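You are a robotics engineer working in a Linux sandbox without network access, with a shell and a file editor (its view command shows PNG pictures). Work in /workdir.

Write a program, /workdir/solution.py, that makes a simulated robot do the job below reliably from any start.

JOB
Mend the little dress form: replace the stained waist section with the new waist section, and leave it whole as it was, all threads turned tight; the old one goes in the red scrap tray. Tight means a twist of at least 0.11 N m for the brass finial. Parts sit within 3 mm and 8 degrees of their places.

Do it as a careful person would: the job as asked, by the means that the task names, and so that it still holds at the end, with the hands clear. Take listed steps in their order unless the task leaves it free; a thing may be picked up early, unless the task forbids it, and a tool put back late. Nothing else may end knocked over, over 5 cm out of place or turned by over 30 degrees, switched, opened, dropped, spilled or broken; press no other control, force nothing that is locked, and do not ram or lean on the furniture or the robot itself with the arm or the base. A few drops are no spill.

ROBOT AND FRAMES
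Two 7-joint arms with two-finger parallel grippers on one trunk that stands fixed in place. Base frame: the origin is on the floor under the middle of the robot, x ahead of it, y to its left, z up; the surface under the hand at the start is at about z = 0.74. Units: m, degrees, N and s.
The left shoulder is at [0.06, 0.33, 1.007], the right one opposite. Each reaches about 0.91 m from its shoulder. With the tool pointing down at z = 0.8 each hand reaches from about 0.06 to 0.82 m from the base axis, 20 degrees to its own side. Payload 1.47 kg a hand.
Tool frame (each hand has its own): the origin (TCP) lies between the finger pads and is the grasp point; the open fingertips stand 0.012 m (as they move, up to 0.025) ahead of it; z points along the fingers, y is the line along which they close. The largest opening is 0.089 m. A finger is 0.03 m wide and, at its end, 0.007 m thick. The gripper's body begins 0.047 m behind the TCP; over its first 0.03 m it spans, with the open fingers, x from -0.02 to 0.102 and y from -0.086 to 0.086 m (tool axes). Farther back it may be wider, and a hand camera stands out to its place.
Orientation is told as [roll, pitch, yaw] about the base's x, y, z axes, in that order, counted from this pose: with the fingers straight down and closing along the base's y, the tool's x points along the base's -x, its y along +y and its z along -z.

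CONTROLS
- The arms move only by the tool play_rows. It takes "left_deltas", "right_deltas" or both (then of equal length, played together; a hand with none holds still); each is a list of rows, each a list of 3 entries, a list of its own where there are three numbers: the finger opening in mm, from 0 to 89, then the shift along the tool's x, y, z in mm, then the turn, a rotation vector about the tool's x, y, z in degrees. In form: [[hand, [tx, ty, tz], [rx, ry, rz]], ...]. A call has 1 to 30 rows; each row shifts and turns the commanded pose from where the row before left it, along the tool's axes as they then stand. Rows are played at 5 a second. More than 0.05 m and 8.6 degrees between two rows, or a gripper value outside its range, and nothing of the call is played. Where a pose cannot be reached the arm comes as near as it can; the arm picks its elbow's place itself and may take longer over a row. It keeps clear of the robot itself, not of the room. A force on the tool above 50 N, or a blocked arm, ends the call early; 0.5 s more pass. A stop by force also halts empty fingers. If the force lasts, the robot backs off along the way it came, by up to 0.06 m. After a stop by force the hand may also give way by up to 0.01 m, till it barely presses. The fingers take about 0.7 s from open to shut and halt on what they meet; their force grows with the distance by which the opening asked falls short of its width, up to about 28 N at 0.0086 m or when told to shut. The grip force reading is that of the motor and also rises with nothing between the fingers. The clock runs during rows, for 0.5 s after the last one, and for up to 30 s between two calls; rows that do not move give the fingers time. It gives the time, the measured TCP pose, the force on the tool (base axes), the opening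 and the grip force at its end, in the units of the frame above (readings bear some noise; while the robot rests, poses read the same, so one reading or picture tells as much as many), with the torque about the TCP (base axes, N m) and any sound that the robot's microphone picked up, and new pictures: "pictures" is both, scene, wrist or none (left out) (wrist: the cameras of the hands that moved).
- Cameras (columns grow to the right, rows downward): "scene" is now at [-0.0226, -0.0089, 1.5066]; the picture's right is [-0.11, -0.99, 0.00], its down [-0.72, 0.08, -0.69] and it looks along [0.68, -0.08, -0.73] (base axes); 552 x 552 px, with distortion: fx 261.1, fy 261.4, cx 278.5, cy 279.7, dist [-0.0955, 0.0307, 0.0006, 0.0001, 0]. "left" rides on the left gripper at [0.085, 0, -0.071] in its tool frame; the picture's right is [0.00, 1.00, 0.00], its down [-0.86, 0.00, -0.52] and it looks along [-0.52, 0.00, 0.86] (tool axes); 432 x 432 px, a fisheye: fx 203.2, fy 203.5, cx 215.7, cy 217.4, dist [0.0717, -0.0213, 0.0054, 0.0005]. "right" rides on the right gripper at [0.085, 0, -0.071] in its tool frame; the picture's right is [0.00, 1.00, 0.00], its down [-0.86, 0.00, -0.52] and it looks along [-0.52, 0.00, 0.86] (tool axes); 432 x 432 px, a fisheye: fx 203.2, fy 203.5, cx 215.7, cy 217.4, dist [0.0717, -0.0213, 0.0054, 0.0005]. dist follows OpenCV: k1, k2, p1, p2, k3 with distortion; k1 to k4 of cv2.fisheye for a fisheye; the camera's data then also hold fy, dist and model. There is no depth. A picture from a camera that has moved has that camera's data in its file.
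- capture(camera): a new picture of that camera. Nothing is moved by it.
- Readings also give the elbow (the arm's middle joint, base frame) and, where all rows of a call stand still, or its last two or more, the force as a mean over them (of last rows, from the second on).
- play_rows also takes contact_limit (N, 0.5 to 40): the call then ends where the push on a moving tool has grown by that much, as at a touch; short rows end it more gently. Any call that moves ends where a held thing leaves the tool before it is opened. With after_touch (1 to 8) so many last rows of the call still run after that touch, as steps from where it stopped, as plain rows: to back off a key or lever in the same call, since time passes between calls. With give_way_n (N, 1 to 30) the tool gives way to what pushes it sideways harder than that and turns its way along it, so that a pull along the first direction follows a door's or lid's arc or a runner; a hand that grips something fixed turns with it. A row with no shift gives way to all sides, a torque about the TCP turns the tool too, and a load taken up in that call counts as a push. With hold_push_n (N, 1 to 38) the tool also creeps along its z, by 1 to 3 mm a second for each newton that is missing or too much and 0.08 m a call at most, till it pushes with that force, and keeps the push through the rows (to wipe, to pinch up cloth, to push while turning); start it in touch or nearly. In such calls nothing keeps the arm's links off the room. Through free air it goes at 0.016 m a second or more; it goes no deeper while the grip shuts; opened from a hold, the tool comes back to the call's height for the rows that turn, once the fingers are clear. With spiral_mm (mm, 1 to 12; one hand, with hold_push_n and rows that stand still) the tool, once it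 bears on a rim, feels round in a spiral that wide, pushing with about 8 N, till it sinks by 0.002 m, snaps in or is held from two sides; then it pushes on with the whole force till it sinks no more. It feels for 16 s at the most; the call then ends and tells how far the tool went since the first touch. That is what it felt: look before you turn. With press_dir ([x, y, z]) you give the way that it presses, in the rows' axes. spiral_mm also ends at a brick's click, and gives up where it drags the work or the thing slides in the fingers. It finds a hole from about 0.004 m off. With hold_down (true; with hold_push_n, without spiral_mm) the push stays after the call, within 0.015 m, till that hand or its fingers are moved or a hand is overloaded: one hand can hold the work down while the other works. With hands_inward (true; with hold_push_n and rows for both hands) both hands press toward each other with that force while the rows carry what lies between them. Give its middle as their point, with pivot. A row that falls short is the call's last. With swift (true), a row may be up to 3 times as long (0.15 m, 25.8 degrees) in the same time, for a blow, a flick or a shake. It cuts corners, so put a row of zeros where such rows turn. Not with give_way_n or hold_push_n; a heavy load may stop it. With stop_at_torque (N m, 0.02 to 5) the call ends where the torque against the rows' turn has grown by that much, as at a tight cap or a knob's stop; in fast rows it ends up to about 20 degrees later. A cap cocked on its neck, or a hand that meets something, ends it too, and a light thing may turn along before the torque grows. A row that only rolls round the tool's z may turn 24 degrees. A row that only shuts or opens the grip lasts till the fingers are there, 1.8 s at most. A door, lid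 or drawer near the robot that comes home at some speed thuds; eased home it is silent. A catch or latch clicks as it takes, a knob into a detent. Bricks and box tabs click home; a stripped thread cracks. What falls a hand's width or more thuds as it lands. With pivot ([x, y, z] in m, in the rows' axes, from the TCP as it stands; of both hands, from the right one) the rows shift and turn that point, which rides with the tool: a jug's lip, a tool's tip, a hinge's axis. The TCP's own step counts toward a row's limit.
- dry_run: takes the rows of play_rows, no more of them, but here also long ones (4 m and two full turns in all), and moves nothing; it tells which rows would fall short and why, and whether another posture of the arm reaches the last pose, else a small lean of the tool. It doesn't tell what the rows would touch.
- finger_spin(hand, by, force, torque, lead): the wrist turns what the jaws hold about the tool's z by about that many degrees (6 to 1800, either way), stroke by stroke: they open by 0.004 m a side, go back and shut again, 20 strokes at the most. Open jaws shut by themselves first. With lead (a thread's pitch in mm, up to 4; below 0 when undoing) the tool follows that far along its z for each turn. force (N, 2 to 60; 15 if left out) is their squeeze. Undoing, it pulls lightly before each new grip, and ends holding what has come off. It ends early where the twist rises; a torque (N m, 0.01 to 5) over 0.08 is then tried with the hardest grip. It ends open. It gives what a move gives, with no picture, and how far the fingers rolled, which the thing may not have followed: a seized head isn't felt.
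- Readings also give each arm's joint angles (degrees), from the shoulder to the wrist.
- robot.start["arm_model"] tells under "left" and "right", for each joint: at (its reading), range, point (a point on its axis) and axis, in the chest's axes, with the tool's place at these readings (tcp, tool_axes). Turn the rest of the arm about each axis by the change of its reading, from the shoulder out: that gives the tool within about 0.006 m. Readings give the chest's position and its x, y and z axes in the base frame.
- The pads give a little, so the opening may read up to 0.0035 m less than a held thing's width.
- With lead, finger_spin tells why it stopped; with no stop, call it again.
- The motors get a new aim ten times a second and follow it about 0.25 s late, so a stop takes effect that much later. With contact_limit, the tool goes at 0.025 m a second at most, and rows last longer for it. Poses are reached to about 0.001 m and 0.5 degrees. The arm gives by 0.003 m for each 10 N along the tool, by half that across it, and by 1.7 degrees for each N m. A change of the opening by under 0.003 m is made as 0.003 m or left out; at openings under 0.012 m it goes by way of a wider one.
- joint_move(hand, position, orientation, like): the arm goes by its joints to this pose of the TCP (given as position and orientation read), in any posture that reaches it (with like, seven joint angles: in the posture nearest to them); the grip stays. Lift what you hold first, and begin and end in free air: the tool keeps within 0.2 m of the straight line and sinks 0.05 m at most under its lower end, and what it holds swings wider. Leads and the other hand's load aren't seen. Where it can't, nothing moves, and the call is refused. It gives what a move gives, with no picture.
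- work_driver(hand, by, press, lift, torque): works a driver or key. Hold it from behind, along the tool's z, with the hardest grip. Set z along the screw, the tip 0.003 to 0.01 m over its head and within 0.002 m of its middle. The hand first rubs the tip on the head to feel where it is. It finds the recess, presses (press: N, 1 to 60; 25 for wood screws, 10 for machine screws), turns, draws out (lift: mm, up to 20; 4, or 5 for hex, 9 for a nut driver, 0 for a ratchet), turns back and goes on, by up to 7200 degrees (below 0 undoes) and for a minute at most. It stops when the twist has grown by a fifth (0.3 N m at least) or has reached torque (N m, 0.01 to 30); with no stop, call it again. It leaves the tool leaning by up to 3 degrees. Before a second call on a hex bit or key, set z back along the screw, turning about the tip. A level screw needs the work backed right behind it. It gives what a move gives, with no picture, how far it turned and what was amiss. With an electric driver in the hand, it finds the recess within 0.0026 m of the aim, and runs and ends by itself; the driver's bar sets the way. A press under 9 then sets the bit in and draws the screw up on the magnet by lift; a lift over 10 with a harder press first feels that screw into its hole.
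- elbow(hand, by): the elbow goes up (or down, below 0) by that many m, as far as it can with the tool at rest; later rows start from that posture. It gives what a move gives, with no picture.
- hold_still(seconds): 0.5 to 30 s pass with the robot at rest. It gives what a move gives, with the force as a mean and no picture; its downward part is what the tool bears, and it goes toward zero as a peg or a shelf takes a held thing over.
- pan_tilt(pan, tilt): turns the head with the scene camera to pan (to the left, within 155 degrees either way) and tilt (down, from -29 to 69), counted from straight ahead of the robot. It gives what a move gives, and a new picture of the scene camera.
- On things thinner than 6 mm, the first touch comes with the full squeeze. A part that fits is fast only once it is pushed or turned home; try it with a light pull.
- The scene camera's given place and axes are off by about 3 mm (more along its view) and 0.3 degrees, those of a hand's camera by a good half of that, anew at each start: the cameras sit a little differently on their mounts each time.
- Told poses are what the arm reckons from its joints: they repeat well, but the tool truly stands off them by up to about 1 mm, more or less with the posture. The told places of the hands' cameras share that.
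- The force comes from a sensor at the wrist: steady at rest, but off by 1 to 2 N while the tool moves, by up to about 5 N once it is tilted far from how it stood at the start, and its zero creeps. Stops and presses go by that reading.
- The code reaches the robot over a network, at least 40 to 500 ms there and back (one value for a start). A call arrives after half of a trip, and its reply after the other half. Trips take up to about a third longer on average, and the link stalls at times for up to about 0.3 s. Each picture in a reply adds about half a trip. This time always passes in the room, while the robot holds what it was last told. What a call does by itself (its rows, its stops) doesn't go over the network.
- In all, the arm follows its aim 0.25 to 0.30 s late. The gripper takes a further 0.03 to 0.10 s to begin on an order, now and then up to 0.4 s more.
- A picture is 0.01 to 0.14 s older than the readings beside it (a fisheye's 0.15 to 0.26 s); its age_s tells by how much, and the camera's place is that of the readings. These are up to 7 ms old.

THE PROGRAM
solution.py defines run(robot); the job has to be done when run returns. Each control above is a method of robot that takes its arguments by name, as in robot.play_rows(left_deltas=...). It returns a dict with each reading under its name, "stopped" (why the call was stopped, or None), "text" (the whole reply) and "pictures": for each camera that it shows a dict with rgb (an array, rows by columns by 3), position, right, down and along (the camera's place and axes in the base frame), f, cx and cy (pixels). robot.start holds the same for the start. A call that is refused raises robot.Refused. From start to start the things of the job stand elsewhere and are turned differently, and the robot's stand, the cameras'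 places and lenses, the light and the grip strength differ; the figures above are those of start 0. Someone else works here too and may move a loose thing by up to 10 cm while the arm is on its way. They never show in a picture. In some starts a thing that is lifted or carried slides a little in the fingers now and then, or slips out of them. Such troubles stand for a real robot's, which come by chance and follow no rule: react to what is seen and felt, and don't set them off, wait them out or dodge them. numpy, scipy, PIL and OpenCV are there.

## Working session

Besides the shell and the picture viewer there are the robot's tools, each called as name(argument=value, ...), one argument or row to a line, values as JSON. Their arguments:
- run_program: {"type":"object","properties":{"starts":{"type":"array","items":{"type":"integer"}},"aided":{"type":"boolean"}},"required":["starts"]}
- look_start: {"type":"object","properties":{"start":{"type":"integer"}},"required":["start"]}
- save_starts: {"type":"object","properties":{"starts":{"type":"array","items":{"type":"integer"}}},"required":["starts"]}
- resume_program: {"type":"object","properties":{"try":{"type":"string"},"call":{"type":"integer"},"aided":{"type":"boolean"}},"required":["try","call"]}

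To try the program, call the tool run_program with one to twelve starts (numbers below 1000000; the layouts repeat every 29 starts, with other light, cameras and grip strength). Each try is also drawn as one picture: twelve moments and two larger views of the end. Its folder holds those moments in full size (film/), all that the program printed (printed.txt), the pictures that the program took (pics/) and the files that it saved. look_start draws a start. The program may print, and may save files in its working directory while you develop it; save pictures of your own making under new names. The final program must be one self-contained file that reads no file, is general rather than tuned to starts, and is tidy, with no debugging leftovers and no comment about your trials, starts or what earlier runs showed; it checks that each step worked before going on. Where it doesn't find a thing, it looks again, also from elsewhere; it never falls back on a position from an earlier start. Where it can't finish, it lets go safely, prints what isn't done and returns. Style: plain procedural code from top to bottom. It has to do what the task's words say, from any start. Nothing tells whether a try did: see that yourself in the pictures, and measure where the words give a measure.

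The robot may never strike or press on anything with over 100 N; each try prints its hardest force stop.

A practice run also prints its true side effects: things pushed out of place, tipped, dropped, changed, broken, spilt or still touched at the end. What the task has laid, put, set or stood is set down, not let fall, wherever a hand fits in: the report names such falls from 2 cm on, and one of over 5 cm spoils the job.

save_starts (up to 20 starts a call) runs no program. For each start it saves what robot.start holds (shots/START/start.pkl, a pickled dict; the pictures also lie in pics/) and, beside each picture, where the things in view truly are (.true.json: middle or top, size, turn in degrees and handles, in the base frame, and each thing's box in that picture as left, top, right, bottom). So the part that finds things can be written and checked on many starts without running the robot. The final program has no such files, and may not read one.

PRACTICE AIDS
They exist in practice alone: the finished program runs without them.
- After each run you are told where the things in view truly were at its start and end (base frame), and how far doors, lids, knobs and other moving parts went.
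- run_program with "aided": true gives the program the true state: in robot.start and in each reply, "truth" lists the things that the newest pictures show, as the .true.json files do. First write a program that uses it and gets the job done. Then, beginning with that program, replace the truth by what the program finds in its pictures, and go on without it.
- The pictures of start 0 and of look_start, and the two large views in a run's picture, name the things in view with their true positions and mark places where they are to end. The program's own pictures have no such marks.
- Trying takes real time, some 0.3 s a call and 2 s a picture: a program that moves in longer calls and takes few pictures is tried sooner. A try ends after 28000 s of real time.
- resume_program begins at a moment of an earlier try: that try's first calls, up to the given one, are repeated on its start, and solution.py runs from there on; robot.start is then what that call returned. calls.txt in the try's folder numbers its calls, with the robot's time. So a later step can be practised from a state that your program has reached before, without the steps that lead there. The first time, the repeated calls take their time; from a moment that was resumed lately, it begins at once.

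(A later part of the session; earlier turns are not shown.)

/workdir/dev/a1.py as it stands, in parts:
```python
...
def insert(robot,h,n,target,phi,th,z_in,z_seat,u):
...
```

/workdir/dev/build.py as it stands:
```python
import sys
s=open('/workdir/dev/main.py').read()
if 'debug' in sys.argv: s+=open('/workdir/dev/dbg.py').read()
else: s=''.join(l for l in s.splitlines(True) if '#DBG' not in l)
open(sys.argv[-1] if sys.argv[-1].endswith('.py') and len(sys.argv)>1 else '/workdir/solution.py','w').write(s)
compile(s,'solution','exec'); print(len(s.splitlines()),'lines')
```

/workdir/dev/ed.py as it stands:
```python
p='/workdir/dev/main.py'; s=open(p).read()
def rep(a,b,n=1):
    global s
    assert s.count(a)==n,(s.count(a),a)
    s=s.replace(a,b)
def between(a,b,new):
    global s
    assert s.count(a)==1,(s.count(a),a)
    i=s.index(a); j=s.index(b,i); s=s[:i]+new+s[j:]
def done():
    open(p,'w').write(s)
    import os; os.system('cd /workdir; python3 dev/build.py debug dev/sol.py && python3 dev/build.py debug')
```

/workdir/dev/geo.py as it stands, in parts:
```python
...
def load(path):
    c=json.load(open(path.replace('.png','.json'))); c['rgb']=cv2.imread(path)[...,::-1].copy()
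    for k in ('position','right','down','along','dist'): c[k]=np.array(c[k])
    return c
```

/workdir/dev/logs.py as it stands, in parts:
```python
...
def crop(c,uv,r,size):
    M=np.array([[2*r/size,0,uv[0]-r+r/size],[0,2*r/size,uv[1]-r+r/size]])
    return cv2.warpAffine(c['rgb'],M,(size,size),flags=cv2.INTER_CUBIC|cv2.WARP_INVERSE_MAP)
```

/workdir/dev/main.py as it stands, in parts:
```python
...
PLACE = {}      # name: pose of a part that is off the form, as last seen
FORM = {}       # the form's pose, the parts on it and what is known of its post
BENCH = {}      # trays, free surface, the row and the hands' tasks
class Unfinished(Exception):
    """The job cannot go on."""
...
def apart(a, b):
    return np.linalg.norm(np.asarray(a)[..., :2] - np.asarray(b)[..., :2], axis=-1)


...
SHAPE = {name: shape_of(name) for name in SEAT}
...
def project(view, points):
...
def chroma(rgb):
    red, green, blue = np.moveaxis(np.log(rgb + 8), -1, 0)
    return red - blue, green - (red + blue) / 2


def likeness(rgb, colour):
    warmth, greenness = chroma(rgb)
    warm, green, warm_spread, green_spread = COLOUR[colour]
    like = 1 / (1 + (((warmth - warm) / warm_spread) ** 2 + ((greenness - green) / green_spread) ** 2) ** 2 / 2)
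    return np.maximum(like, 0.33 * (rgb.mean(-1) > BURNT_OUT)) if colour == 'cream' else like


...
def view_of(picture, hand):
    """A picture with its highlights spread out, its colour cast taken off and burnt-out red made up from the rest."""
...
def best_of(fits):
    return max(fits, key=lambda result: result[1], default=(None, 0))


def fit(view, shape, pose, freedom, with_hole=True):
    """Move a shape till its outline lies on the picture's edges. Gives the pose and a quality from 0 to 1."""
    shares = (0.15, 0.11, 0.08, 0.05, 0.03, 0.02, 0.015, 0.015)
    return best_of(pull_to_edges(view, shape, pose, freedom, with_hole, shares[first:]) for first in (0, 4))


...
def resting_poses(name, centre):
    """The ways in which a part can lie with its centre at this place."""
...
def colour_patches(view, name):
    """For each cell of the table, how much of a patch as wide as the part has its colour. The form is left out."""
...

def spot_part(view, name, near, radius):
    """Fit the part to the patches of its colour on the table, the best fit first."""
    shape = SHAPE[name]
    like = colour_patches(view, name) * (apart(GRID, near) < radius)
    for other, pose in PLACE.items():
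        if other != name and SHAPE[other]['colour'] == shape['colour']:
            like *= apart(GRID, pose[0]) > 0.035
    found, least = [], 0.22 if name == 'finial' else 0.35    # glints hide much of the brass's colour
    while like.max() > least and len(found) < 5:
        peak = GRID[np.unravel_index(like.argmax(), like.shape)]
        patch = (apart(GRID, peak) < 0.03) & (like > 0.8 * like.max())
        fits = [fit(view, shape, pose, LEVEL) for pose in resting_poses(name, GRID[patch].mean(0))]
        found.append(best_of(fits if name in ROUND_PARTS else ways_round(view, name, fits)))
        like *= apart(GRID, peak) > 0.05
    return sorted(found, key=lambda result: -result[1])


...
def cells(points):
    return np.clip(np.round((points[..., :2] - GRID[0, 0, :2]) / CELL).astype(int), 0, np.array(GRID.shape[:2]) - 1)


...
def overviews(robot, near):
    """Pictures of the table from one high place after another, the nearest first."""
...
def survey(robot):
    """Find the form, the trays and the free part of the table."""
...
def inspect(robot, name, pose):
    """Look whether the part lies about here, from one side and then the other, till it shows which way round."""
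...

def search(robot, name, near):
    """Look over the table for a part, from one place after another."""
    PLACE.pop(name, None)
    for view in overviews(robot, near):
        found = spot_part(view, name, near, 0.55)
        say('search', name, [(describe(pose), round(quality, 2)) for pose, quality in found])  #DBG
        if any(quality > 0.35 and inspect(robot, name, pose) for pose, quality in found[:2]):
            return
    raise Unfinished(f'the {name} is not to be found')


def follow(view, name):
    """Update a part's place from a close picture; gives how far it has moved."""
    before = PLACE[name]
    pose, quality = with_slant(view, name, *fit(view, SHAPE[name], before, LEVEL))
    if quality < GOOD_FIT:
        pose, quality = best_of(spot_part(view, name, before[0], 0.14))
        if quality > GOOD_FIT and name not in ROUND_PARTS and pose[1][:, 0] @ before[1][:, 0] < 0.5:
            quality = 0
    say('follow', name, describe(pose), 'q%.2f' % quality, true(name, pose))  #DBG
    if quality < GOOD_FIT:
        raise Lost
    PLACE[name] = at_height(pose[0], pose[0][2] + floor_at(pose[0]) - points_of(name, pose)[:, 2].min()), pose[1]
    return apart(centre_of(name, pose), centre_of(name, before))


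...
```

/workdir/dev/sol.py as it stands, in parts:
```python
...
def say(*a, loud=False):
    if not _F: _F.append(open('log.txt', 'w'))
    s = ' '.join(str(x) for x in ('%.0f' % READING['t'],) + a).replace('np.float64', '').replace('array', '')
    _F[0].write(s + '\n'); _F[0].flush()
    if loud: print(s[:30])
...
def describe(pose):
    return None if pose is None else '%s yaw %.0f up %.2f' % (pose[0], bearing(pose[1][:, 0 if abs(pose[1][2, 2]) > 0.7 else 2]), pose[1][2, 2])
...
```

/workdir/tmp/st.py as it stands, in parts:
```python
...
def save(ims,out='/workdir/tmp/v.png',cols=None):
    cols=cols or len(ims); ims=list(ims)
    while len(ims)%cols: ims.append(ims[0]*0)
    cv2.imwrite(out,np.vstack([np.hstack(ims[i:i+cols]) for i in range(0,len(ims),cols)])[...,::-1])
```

```bash
cd /workdir && md5sum solution.py tmp/final_090.py && python3 - <<'EOF'
import glob,json,numpy as np
from PIL import Image, ImageDraw
fs=sorted(glob.glob('runs/090_start4065/pics/*.json'),key=lambda f:int(f.split('/')[-1].split('_')[0]))
print(len(fs))
for f in fs[-24:]:
    v=json.load(open(f)); print(f.split('/')[-1], np.round(v['position'],3), np.round(v['along'],2))
M=Image.new('RGB',(324*5,324*3))
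for i,f in enumerate(fs[-15:]):
    t=Image.open(f[:-5]+'.png').convert('RGB').resize((324,324),Image.LANCZOS); ImageDraw.Draw(t).text((4,4),f.split('/')[-1][:-5],fill=(255,255,0)); M.paste(t,(324*(i%5),324*(i//5)))
M.save('tmp/m.png')
EOF
awk '{print $4}' runs/090_start4065/calls.txt | uniq -c | awk '{n+=$1; if ($1>3 && $2=="dry_run") print n,$0}'; grep -c joint_move runs/090_start4065/calls.txt
```

```text
a1f691275a844ad5c1ccff4955126f51  solution.py
a1f691275a844ad5c1ccff4955126f51  tmp/final_090.py
96
438_right.json [0.389 0.025 1.124] [ 0.09  0.47 -0.88]
441_right.json [0.371 0.357 0.936] [ 0.    0.49 -0.87]
443_right.json [0.37  0.357 0.876] [-0.    0.48 -0.88]
454_left.json [0.335 0.286 1.161] [ 0.51  0.09 -0.85]
488_left.json [0.607 0.413 1.122] [ 0.51  0.09 -0.86]
519_left.json [0.664 0.421 1.019] [ 0.51  0.09 -0.85]
554_left.json [0.337 0.036 1.16 ] [ 0.51  0.09 -0.86]
578_left.json [0.608 0.512 0.94 ] [ 0.51  0.09 -0.86]
601_left.json [0.609 0.512 0.939] [ 0.51  0.09 -0.86]
604_left.json [0.636 0.368 0.94 ] [ 0.35  0.38 -0.86]
627_left.json [0.635 0.369 0.939] [ 0.35  0.39 -0.85]
633_right.json [ 0.335 -0.185  1.16 ] [ 0.51 -0.09 -0.85]
666_left.json [0.614 0.45  1.12 ] [ 0.51  0.09 -0.85]
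699_left.json [0.614 0.451 1.12 ] [ 0.51  0.1  -0.86]
729_left.json [0.658 0.499 0.94 ] [ 0.51  0.09 -0.86]
758_left.json [0.658 0.502 0.94 ] [ 0.51  0.09 -0.86]
761_left.json [0.401 0.132 1.136] [ 0.71  0.13 -0.69]
780_left.json [0.661 0.444 1.02 ] [ 0.41  0.32 -0.85]
812_left.json [0.623 0.527 1.02 ] [ 0.51  0.09 -0.85]
846_left.json [0.652 0.448 1.02 ] [ 0.51  0.09 -0.86]
877_left.json [0.651 0.446 1.02 ] [ 0.5   0.09 -0.86]
882_right.json [ 0.306 -0.04   1.186] [ 0.19 -0.03 -0.98]
924_left.json [0.735 0.376 0.94 ] [ 0.17  0.49 -0.86]
947_left.json [0.736 0.374 0.939] [ 0.17  0.49 -0.86]
436      28 dry_run
467      26 dry_run
502      30 dry_run
525      18 dry_run
548      18 dry_run
574      18 dry_run
612      29 dry_run
645      28 dry_run
674      24 dry_run
703      24 dry_run
725      14 dry_run
756      26 dry_run
777      16 dry_run
790      10 dry_run
821      26 dry_run
867      37 dry_run
890      18 dry_run
0
```

View /workdir/tmp/m.png

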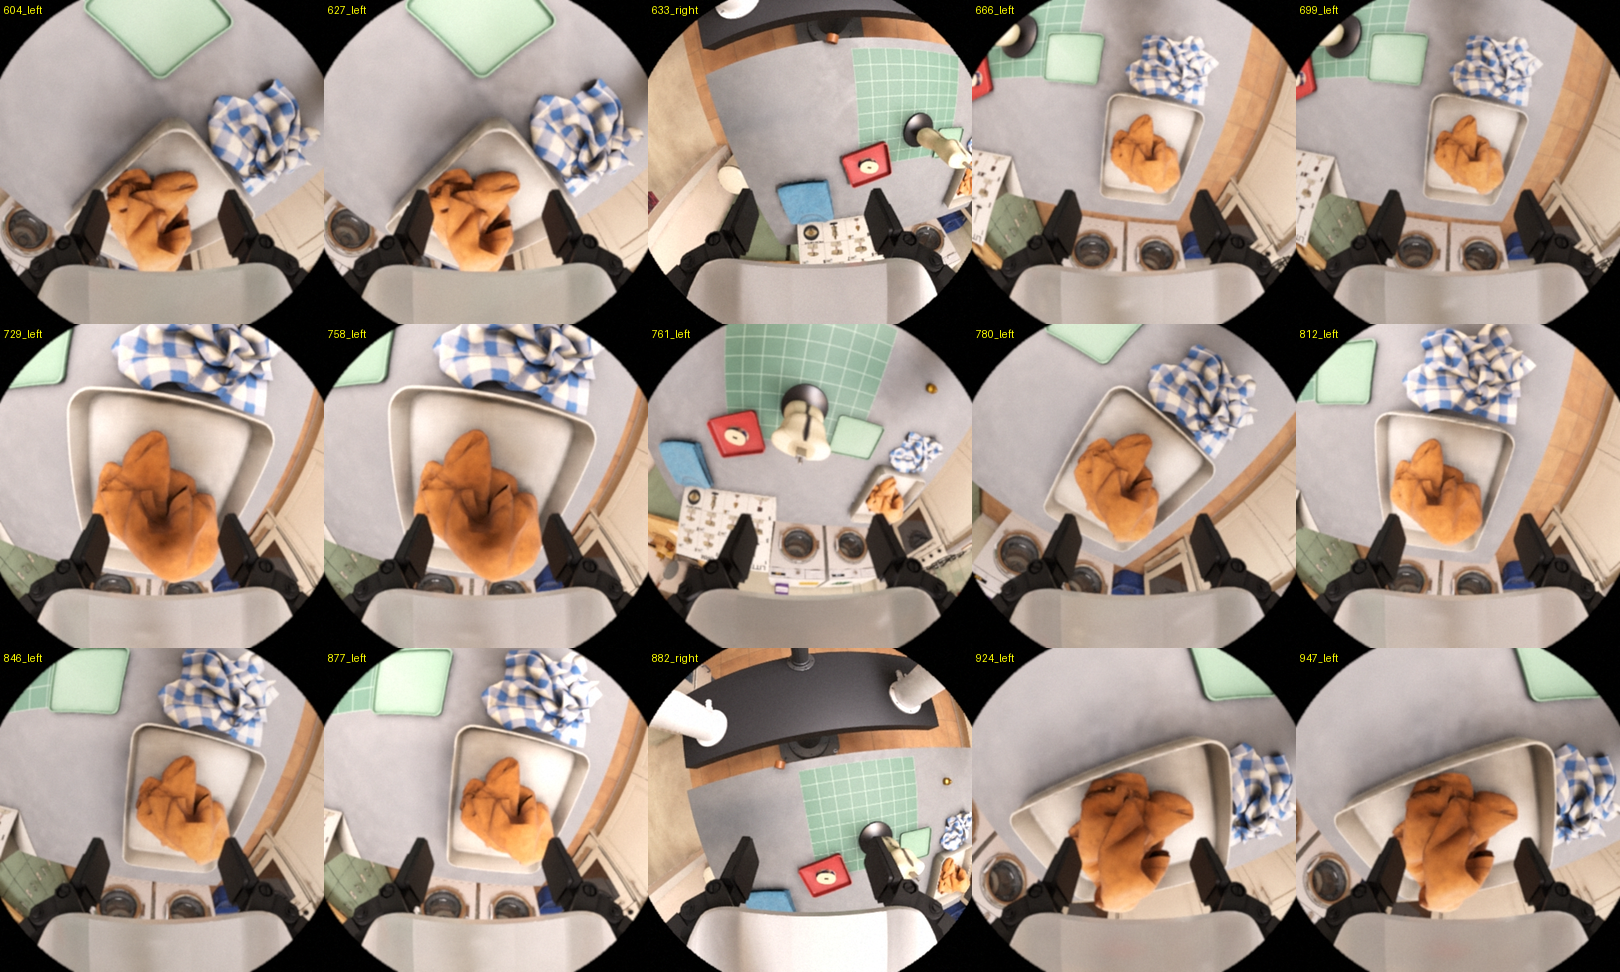

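```bash
cd /workdir && cat > tmp/o3.py <<'EOF'
import sys,json,types,glob,time,numpy as np
from PIL import Image
sys.dont_write_bytecode=True
sys.path.insert(0,'/workdir/dev'); import sol as S
S.say=lambda *a,**k: None
d='/workdir/runs/090_start4065/pics/'
def pic(n): return dict(json.load(open(d+n+'.json')),rgb=np.array(Image.open(d+n+'.png').convert('RGB')))
S.survey(types.SimpleNamespace(start={'pictures':{h:pic('000_'+h) for h in('left','right')}}))
S.BENCH['row yaw']=-90; S.FORM['parts']=['new waist','rib','bust','chest','shoulder']
print('edge',S.BENCH['edge'])
true=np.array([.243,-.117,.754])
for n in ('454_left','554_left','633_right','761_left','882_right'):
    v=S.view_of(pic(n),n.split('_')[1])
    like=S.colour_patches(v,'neck')
    t=time.time(); r=S.spot_part(v,'neck',np.array([.37,.37,.74]),0.55)
    print(n,'patch at neck %.2f'%like[S.apart(S.GRID,true)<.03].max(),'%.1fs'%(time.time()-t),[(a[0][:2].round(2).tolist(),round(float(b),2)) for a,b in r])
    b=S.best_of(S.fit(v,S.SHAPE['neck'],p,S.LEVEL) for p in S.resting_poses('neck',true)); print('    direct',S.describe(b[0]),round(b[1],2))
    px=S.project(v,true+np.array([[0,0,0],[.006,0,0],[-.006,0,0],[0,.006,0],[0,-.006,0]])).round().astype(int)
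    if px.min()>=0: print('    ',[(np.round(S.chroma(v['rgb'][y,x]),2).tolist(),round(float(S.likeness(v['rgb'][y,x],'brown')),2)) for x,y in px][:3])
M=Image.new('RGB',(1600,800))
for i,n in enumerate(('454_left','554_left','633_right','882_right')):
    p=pic(n); v=S.view_of(p,n.split('_')[1]); c=S.project(v,true).round().astype(int)
    M.paste(Image.fromarray(p['rgb']).resize((400,400)),(400*i,0))
    M.paste(Image.fromarray(p['rgb']).crop((c[0]-40,c[1]-40,c[0]+40,c[1]+40)).resize((400,400),Image.LANCZOS),(400*i,400))
M.save('/workdir/tmp/m.png')
EOF
python3 tmp/o3.py | sed -E 's/([0-9]\.[0-9]{2})[0-9]+/\1/g'; sed -n 392,412p runs/090_start4065/calls.txt | paste - - - -
```

```text
edge 0.24
454_left patch at neck 0.54 0.8s [([0.84, 0.61], 0.49), ([0.86, 0.46], 0.47), ([0.89, 0.5], 0.43), ([0.77, 0.51], 0.42), ([0.81, 0.61], 0.3)]
    direct [ 0.23 -0.11  0.75 ] yaw -16 up 0.00 0.6
     [([0.60, -0.05], 1.0), ([0.66, -0.02], 0.99), ([0.55, -0.09], 0.91)]
554_left patch at neck 0.53 0.8s [([0.75, 0.54], 0.53), ([0.86, 0.62], 0.46), ([0.79, 0.57], 0.45), ([0.83, 0.57], 0.4), ([0.8, 0.51], 0.27)]
    direct [ 0.24 -0.12  0.75] yaw 157 up 0.00 0.67
     [([0.43, -0.05], 0.96), ([0.46, -0.03], 0.95), ([0.46, -0.05], 0.98)]
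633_right patch at neck 0.58 0.9s [([0.25, -0.12], 0.78), ([0.87, 0.49], 0.69), ([0.78, 0.53], 0.68), ([0.89, 0.5], 0.56), ([0.81, 0.47], 0.32)]
    direct [ 0.23 -0.11  0.75] yaw -19 up 0.00 0.78
     [([0.92, 0.0], 0.54), ([0.64, -0.07], 0.98), ([1.0, 0.00], 0.37)]
761_left patch at neck 0.14 0.8s [([0.86, 0.65], 0.56), ([0.82, 0.56], 0.53), ([0.84, 0.48], 0.48), ([0.77, 0.54], 0.46), ([0.9, 0.51], 0.41)]
    direct [ 0.24 -0.11  0.74 ] yaw -90 up 1.00 0.0
882_right patch at neck 0.53 0.9s [([0.88, 0.5], 0.72), ([0.78, 0.51], 0.56), ([0.84, 0.65], 0.56), ([0.81, 0.56], 0.54), ([0.75, 0.56], 0.54)]
    direct [ 0.23 -0.11  0.75] yaw -20 up -0.00 0.63
     [([0.74, -0.05], 1.0), ([0.57, -0.11], 0.6), ([0.83, -0.00], 0.74)]
392 679.8 s play_rows	393 683.1 s play_rows	394 684.0 s play_rows	395 685.4 s play_rows
396 686.7 s play_rows	397 686.9 s dry_run	398 688.8 s play_rows	399 690.3 s play_rows
400 691.7 s play_rows	401 691.9 s dry_run	402 696.9 s play_rows	403 697.1 s dry_run
404 700.1 s play_rows	405 701.0 s play_rows	406 702.2 s dry_run	407 702.3 s dry_run
408 705.2 s play_rows	409 705.4 s dry_run	410 705.6 s dry_run	411 705.8 s dry_run
412 705.9 s dry_run			
```

View /workdir/tmp/m.png

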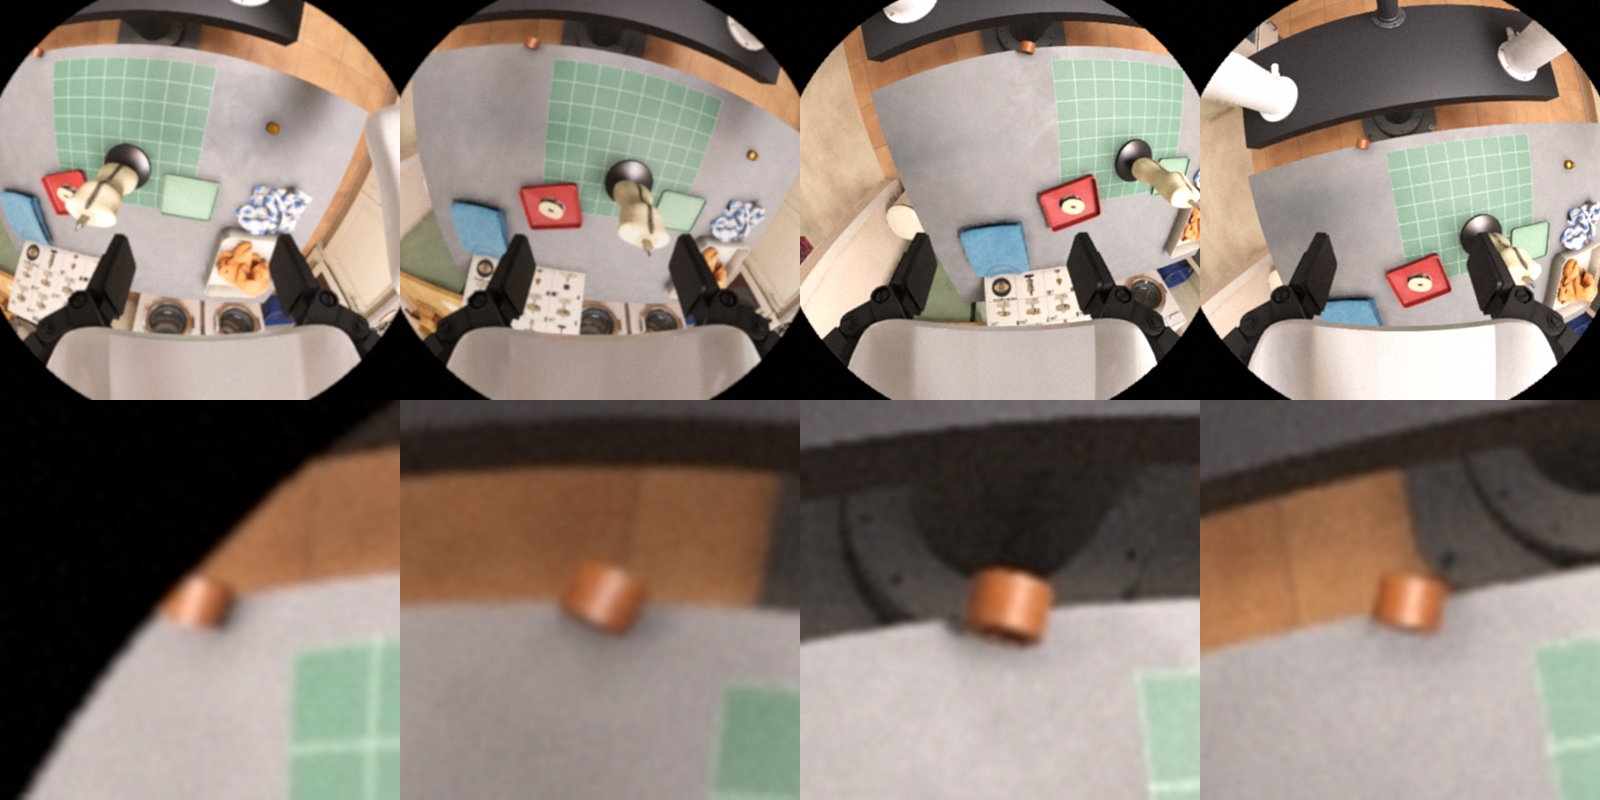

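```bash
cd /workdir/dev && cat res2.py | cut -c1-220 && cat > z8.py <<'EOF'
import ed; from ed import *
rep('''def spot_part(view, name, near, radius):
    """Fit the part to the patches of its colour on the table, the best fit first."""''','''def spot_part(view, name, near, radius, count=5):
    """Fit the part to so many patches of its colour on the table, the best fit first."""''')
rep('and len(found) < 5:','and len(found) < count:')
between('def search(robot, name, near):','def follow(view, name):','''def search(robot, name, near):
    """Look over the table for a part, from one place after another, and then closely at what is most like it."""
    PLACE.pop(name, None)
    refuted = []
    for view in overviews(robot, near):
        found = [(pose, quality) for pose, quality in spot_part(view, name, near, 0.9, 15) if quality > 0.35]
        found.sort(key=lambda result: doubt(result[0][0], refuted) - result[1])
        say('search', name, [(describe(pose), round(quality, 2), doubt(pose[0], refuted)) for pose, quality in found])  #DBG
        for pose, _ in found[:2]:
            if inspect(robot, name, pose):
                return
            refuted.append(pose[0])
    raise Unfinished(f'the {name} is not to be found')


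''')
rep('def search(robot, name, near):','''def doubt(point, refuted):
    """What speaks against a find here: that other things have lain here all along, or that a close look failed."""
    near_work = min(apart(point, place) for place in (FORM['pose'][0], BENCH['tray'], BENCH['spares'])) < 0.13
    cluttered = not near_work and point[0] > BENCH['edge'] + 0.1 and not BENCH['bare'][tuple(cells(point))]
    return 0.3 * cluttered + 0.2 * sum(apart(point, place) < 0.04 for place in refuted)


def search(robot, name, near):''')
done()
EOF
python3 z8.py && cd .. && sed -i 's/r=S.spot_part(v,.neck.,np.array(\[.37,.37,.74\]),0.55)/r=sorted([(a,b-S.doubt(a[0],[])) for a,b in S.spot_part(v,"neck",np.array([.37,.37,.74]),0.9,15)],key=lambda x:-x[1]); print(len(r)); r=r[:5]/' tmp/o3.py && python3 tmp/o3.py | grep -v '^   ' | sed -E 's/([0-9]\.[0-9]{2})[0-9]+/\1/g'
```

```text
"""python3 dev/res2.py script.py RUN  -> solution.py with the survey of RUN's start pictures restored; runs script's go(robot)"""
import sys,pickle,base64,zlib,json,os,types,numpy as np
from PIL import Image
os.system('cd /workdir; python3 dev/build.py debug dev/sol.py >/dev/null')
sys.path.insert(0,'/workdir/dev'); import sol as S
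S.say=lambda *a,**k: None
d=f'/workdir/runs/{sys.argv[2]}/pics/'
pics={h:dict(json.load(open(d+f'000_{h}.json')),rgb=np.array(Image.open(d+f'000_{h}.png').convert('RGB'))) for h in('left','right')}
S.survey(types.SimpleNamespace(start={'pictures':pics}))
state=dict(lens=S.LENS,form=S.FORM,bench=S.BENCH,first={'left_joint angles':[65.7,-22.1,-25.0,108.3,-9.1,91.8,-137.8],'right_joint angles':[62.0,-24.6,-22.8,113.1,-9.3,89.8,-138.9]})
s=open('/workdir/dev/main.py').read()+open('/workdir/dev/dbg.py').read()+open(sys.argv[1]).read()
s+='''
import base64,zlib
def run(robot):
    e=pickle.loads(zlib.decompress(base64.b64decode(%r)))
    READING.update(robot.start)
    for d,k in((LENS,'lens'),(FORM,'form'),(BENCH,'bench')): d.update(e[k])
    GRIP.update({h:gap(h) for h in SIDE}); robot.start.update(e['first'])
    try: go(robot)
    except Exception: say('CRASH',traceback.format_exc()); print(traceback.format_exc()[-400:])
    close_log()
'''%base64.b64encode(zlib.compress(pickle.dumps(state)))
open('/workdir/solution.py','w').write(s)
1596 lines
1596 lines
edge 0.24
15
454_left patch at neck 0.54 2.4s [([0.23, -0.11], 0.47), ([0.73, 0.45], 0.44), ([0.77, 0.57], 0.23), ([0.93, 0.07], 0.22), ([0.82, 0.52], 0.22)]
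15
554_left patch at neck 0.53 2.4s [([0.25, -0.11], 0.39), ([0.89, 0.68], 0.3), ([0.75, 0.54], 0.23), ([0.73, 0.47], 0.22), ([0.78, 0.4], 0.21)]
15
633_right patch at neck 0.58 2.3s [([0.25, -0.12], 0.78), ([0.87, 0.49], 0.39), ([0.78, 0.53], 0.38), ([0.27, -0.48], 0.32), ([0.93, 0.64], 0.28)]
15
761_left patch at neck 0.14 2.3s [([0.85, 0.65], 0.29), ([0.82, 0.56], 0.23), ([0.72, 0.52], 0.19), ([0.84, 0.48], 0.18), ([0.81, 0.5], 0.17)]
15
882_right patch at neck 0.53 2.3s [([0.23, -0.11], 0.63), ([0.88, 0.5], 0.42), ([0.86, 0.67], 0.3), ([0.82, 0.63], 0.26), ([0.78, 0.51], 0.26)]
```

```bash
cd /workdir && wc -l dev/main.py && diff dev/main_087.py dev/main.py; cat dev/res2.py; cat dev/build.py
```

```text
1559 dev/main.py
351,352c351,352
< def spot_part(view, name, near, radius):
<     """Fit the part to the patches of its colour on the table, the best fit first."""
---
> def spot_part(view, name, near, radius, count=5):
>     """Fit the part to so many patches of its colour on the table, the best fit first."""
359c359
<     while like.max() > least and len(found) < 5:
---
>     while like.max() > least and len(found) < count:
800a801,807
> def doubt(point, refuted):
>     """What speaks against a find here: that other things have lain here all along, or that a close look failed."""
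>     near_work = min(apart(point, place) for place in (FORM['pose'][0], BENCH['tray'], BENCH['spares'])) < 0.13
>     cluttered = not near_work and point[0] > BENCH['edge'] + 0.1 and not BENCH['bare'][tuple(cells(point))]
>     return 0.3 * cluttered + 0.2 * sum(apart(point, place) < 0.04 for place in refuted)
> 
> 
802c809
<     """Look over the table for a part, from one place after another."""
---
>     """Look over the table for a part, from one place after another, and then closely at what is most like it."""
803a811
>     refuted = []
805,808c813,819
<         found = spot_part(view, name, near, 0.55)
<         say('search', name, [(describe(pose), round(quality, 2)) for pose, quality in found])  #DBG
<         if any(quality > 0.35 and inspect(robot, name, pose) for pose, quality in found[:2]):
<             return
---
>         found = [(pose, quality) for pose, quality in spot_part(view, name, near, 0.9, 15) if quality > 0.35]
>         found.sort(key=lambda result: doubt(result[0][0], refuted) - result[1])
>         say('search', name, [(describe(pose), round(quality, 2), doubt(pose[0], refuted)) for pose, quality in found])  #DBG
>         for pose, _ in found[:2]:
>             if inspect(robot, name, pose):
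>                 return
>             refuted.append(pose[0])
"""python3 dev/res2.py script.py RUN  -> solution.py with the survey of RUN's start pictures restored; runs script's go(robot)"""
import sys,pickle,base64,zlib,json,os,types,numpy as np
from PIL import Image
os.system('cd /workdir; python3 dev/build.py debug dev/sol.py >/dev/null')
sys.path.insert(0,'/workdir/dev'); import sol as S
S.say=lambda *a,**k: None
d=f'/workdir/runs/{sys.argv[2]}/pics/'
pics={h:dict(json.load(open(d+f'000_{h}.json')),rgb=np.array(Image.open(d+f'000_{h}.png').convert('RGB'))) for h in('left','right')}
S.survey(types.SimpleNamespace(start={'pictures':pics}))
state=dict(lens=S.LENS,form=S.FORM,bench=S.BENCH,first={'left_joint angles':[65.7,-22.1,-25.0,108.3,-9.1,91.8,-137.8],'right_joint angles':[62.0,-24.6,-22.8,113.1,-9.3,89.8,-138.9]})
s=open('/workdir/dev/main.py').read()+open('/workdir/dev/dbg.py').read()+open(sys.argv[1]).read()
s+='''
import base64,zlib
def run(robot):
    e=pickle.loads(zlib.decompress(base64.b64decode(%r)))
    READING.update(robot.start)
    for d,k in((LENS,'lens'),(FORM,'form'),(BENCH,'bench')): d.update(e[k])
    GRIP.update({h:gap(h) for h in SIDE}); robot.start.update(e['first'])
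    try: go(robot)
    except Exception: say('CRASH',traceback.format_exc()); print(traceback.format_exc()[-400:])
    close_log()
'''%base64.b64encode(zlib.compress(pickle.dumps(state)))
open('/workdir/solution.py','w').write(s)
import sys
s=open('/workdir/dev/main.py').read()
if 'debug' in sys.argv: s+=open('/workdir/dev/dbg.py').read()
else: s=''.join(l for l in s.splitlines(True) if '#DBG' not in l)
open(sys.argv[-1] if sys.argv[-1].endswith('.py') and len(sys.argv)>1 else '/workdir/solution.py','w').write(s)
compile(s,'solution','exec'); print(len(s.splitlines()),'lines')
```

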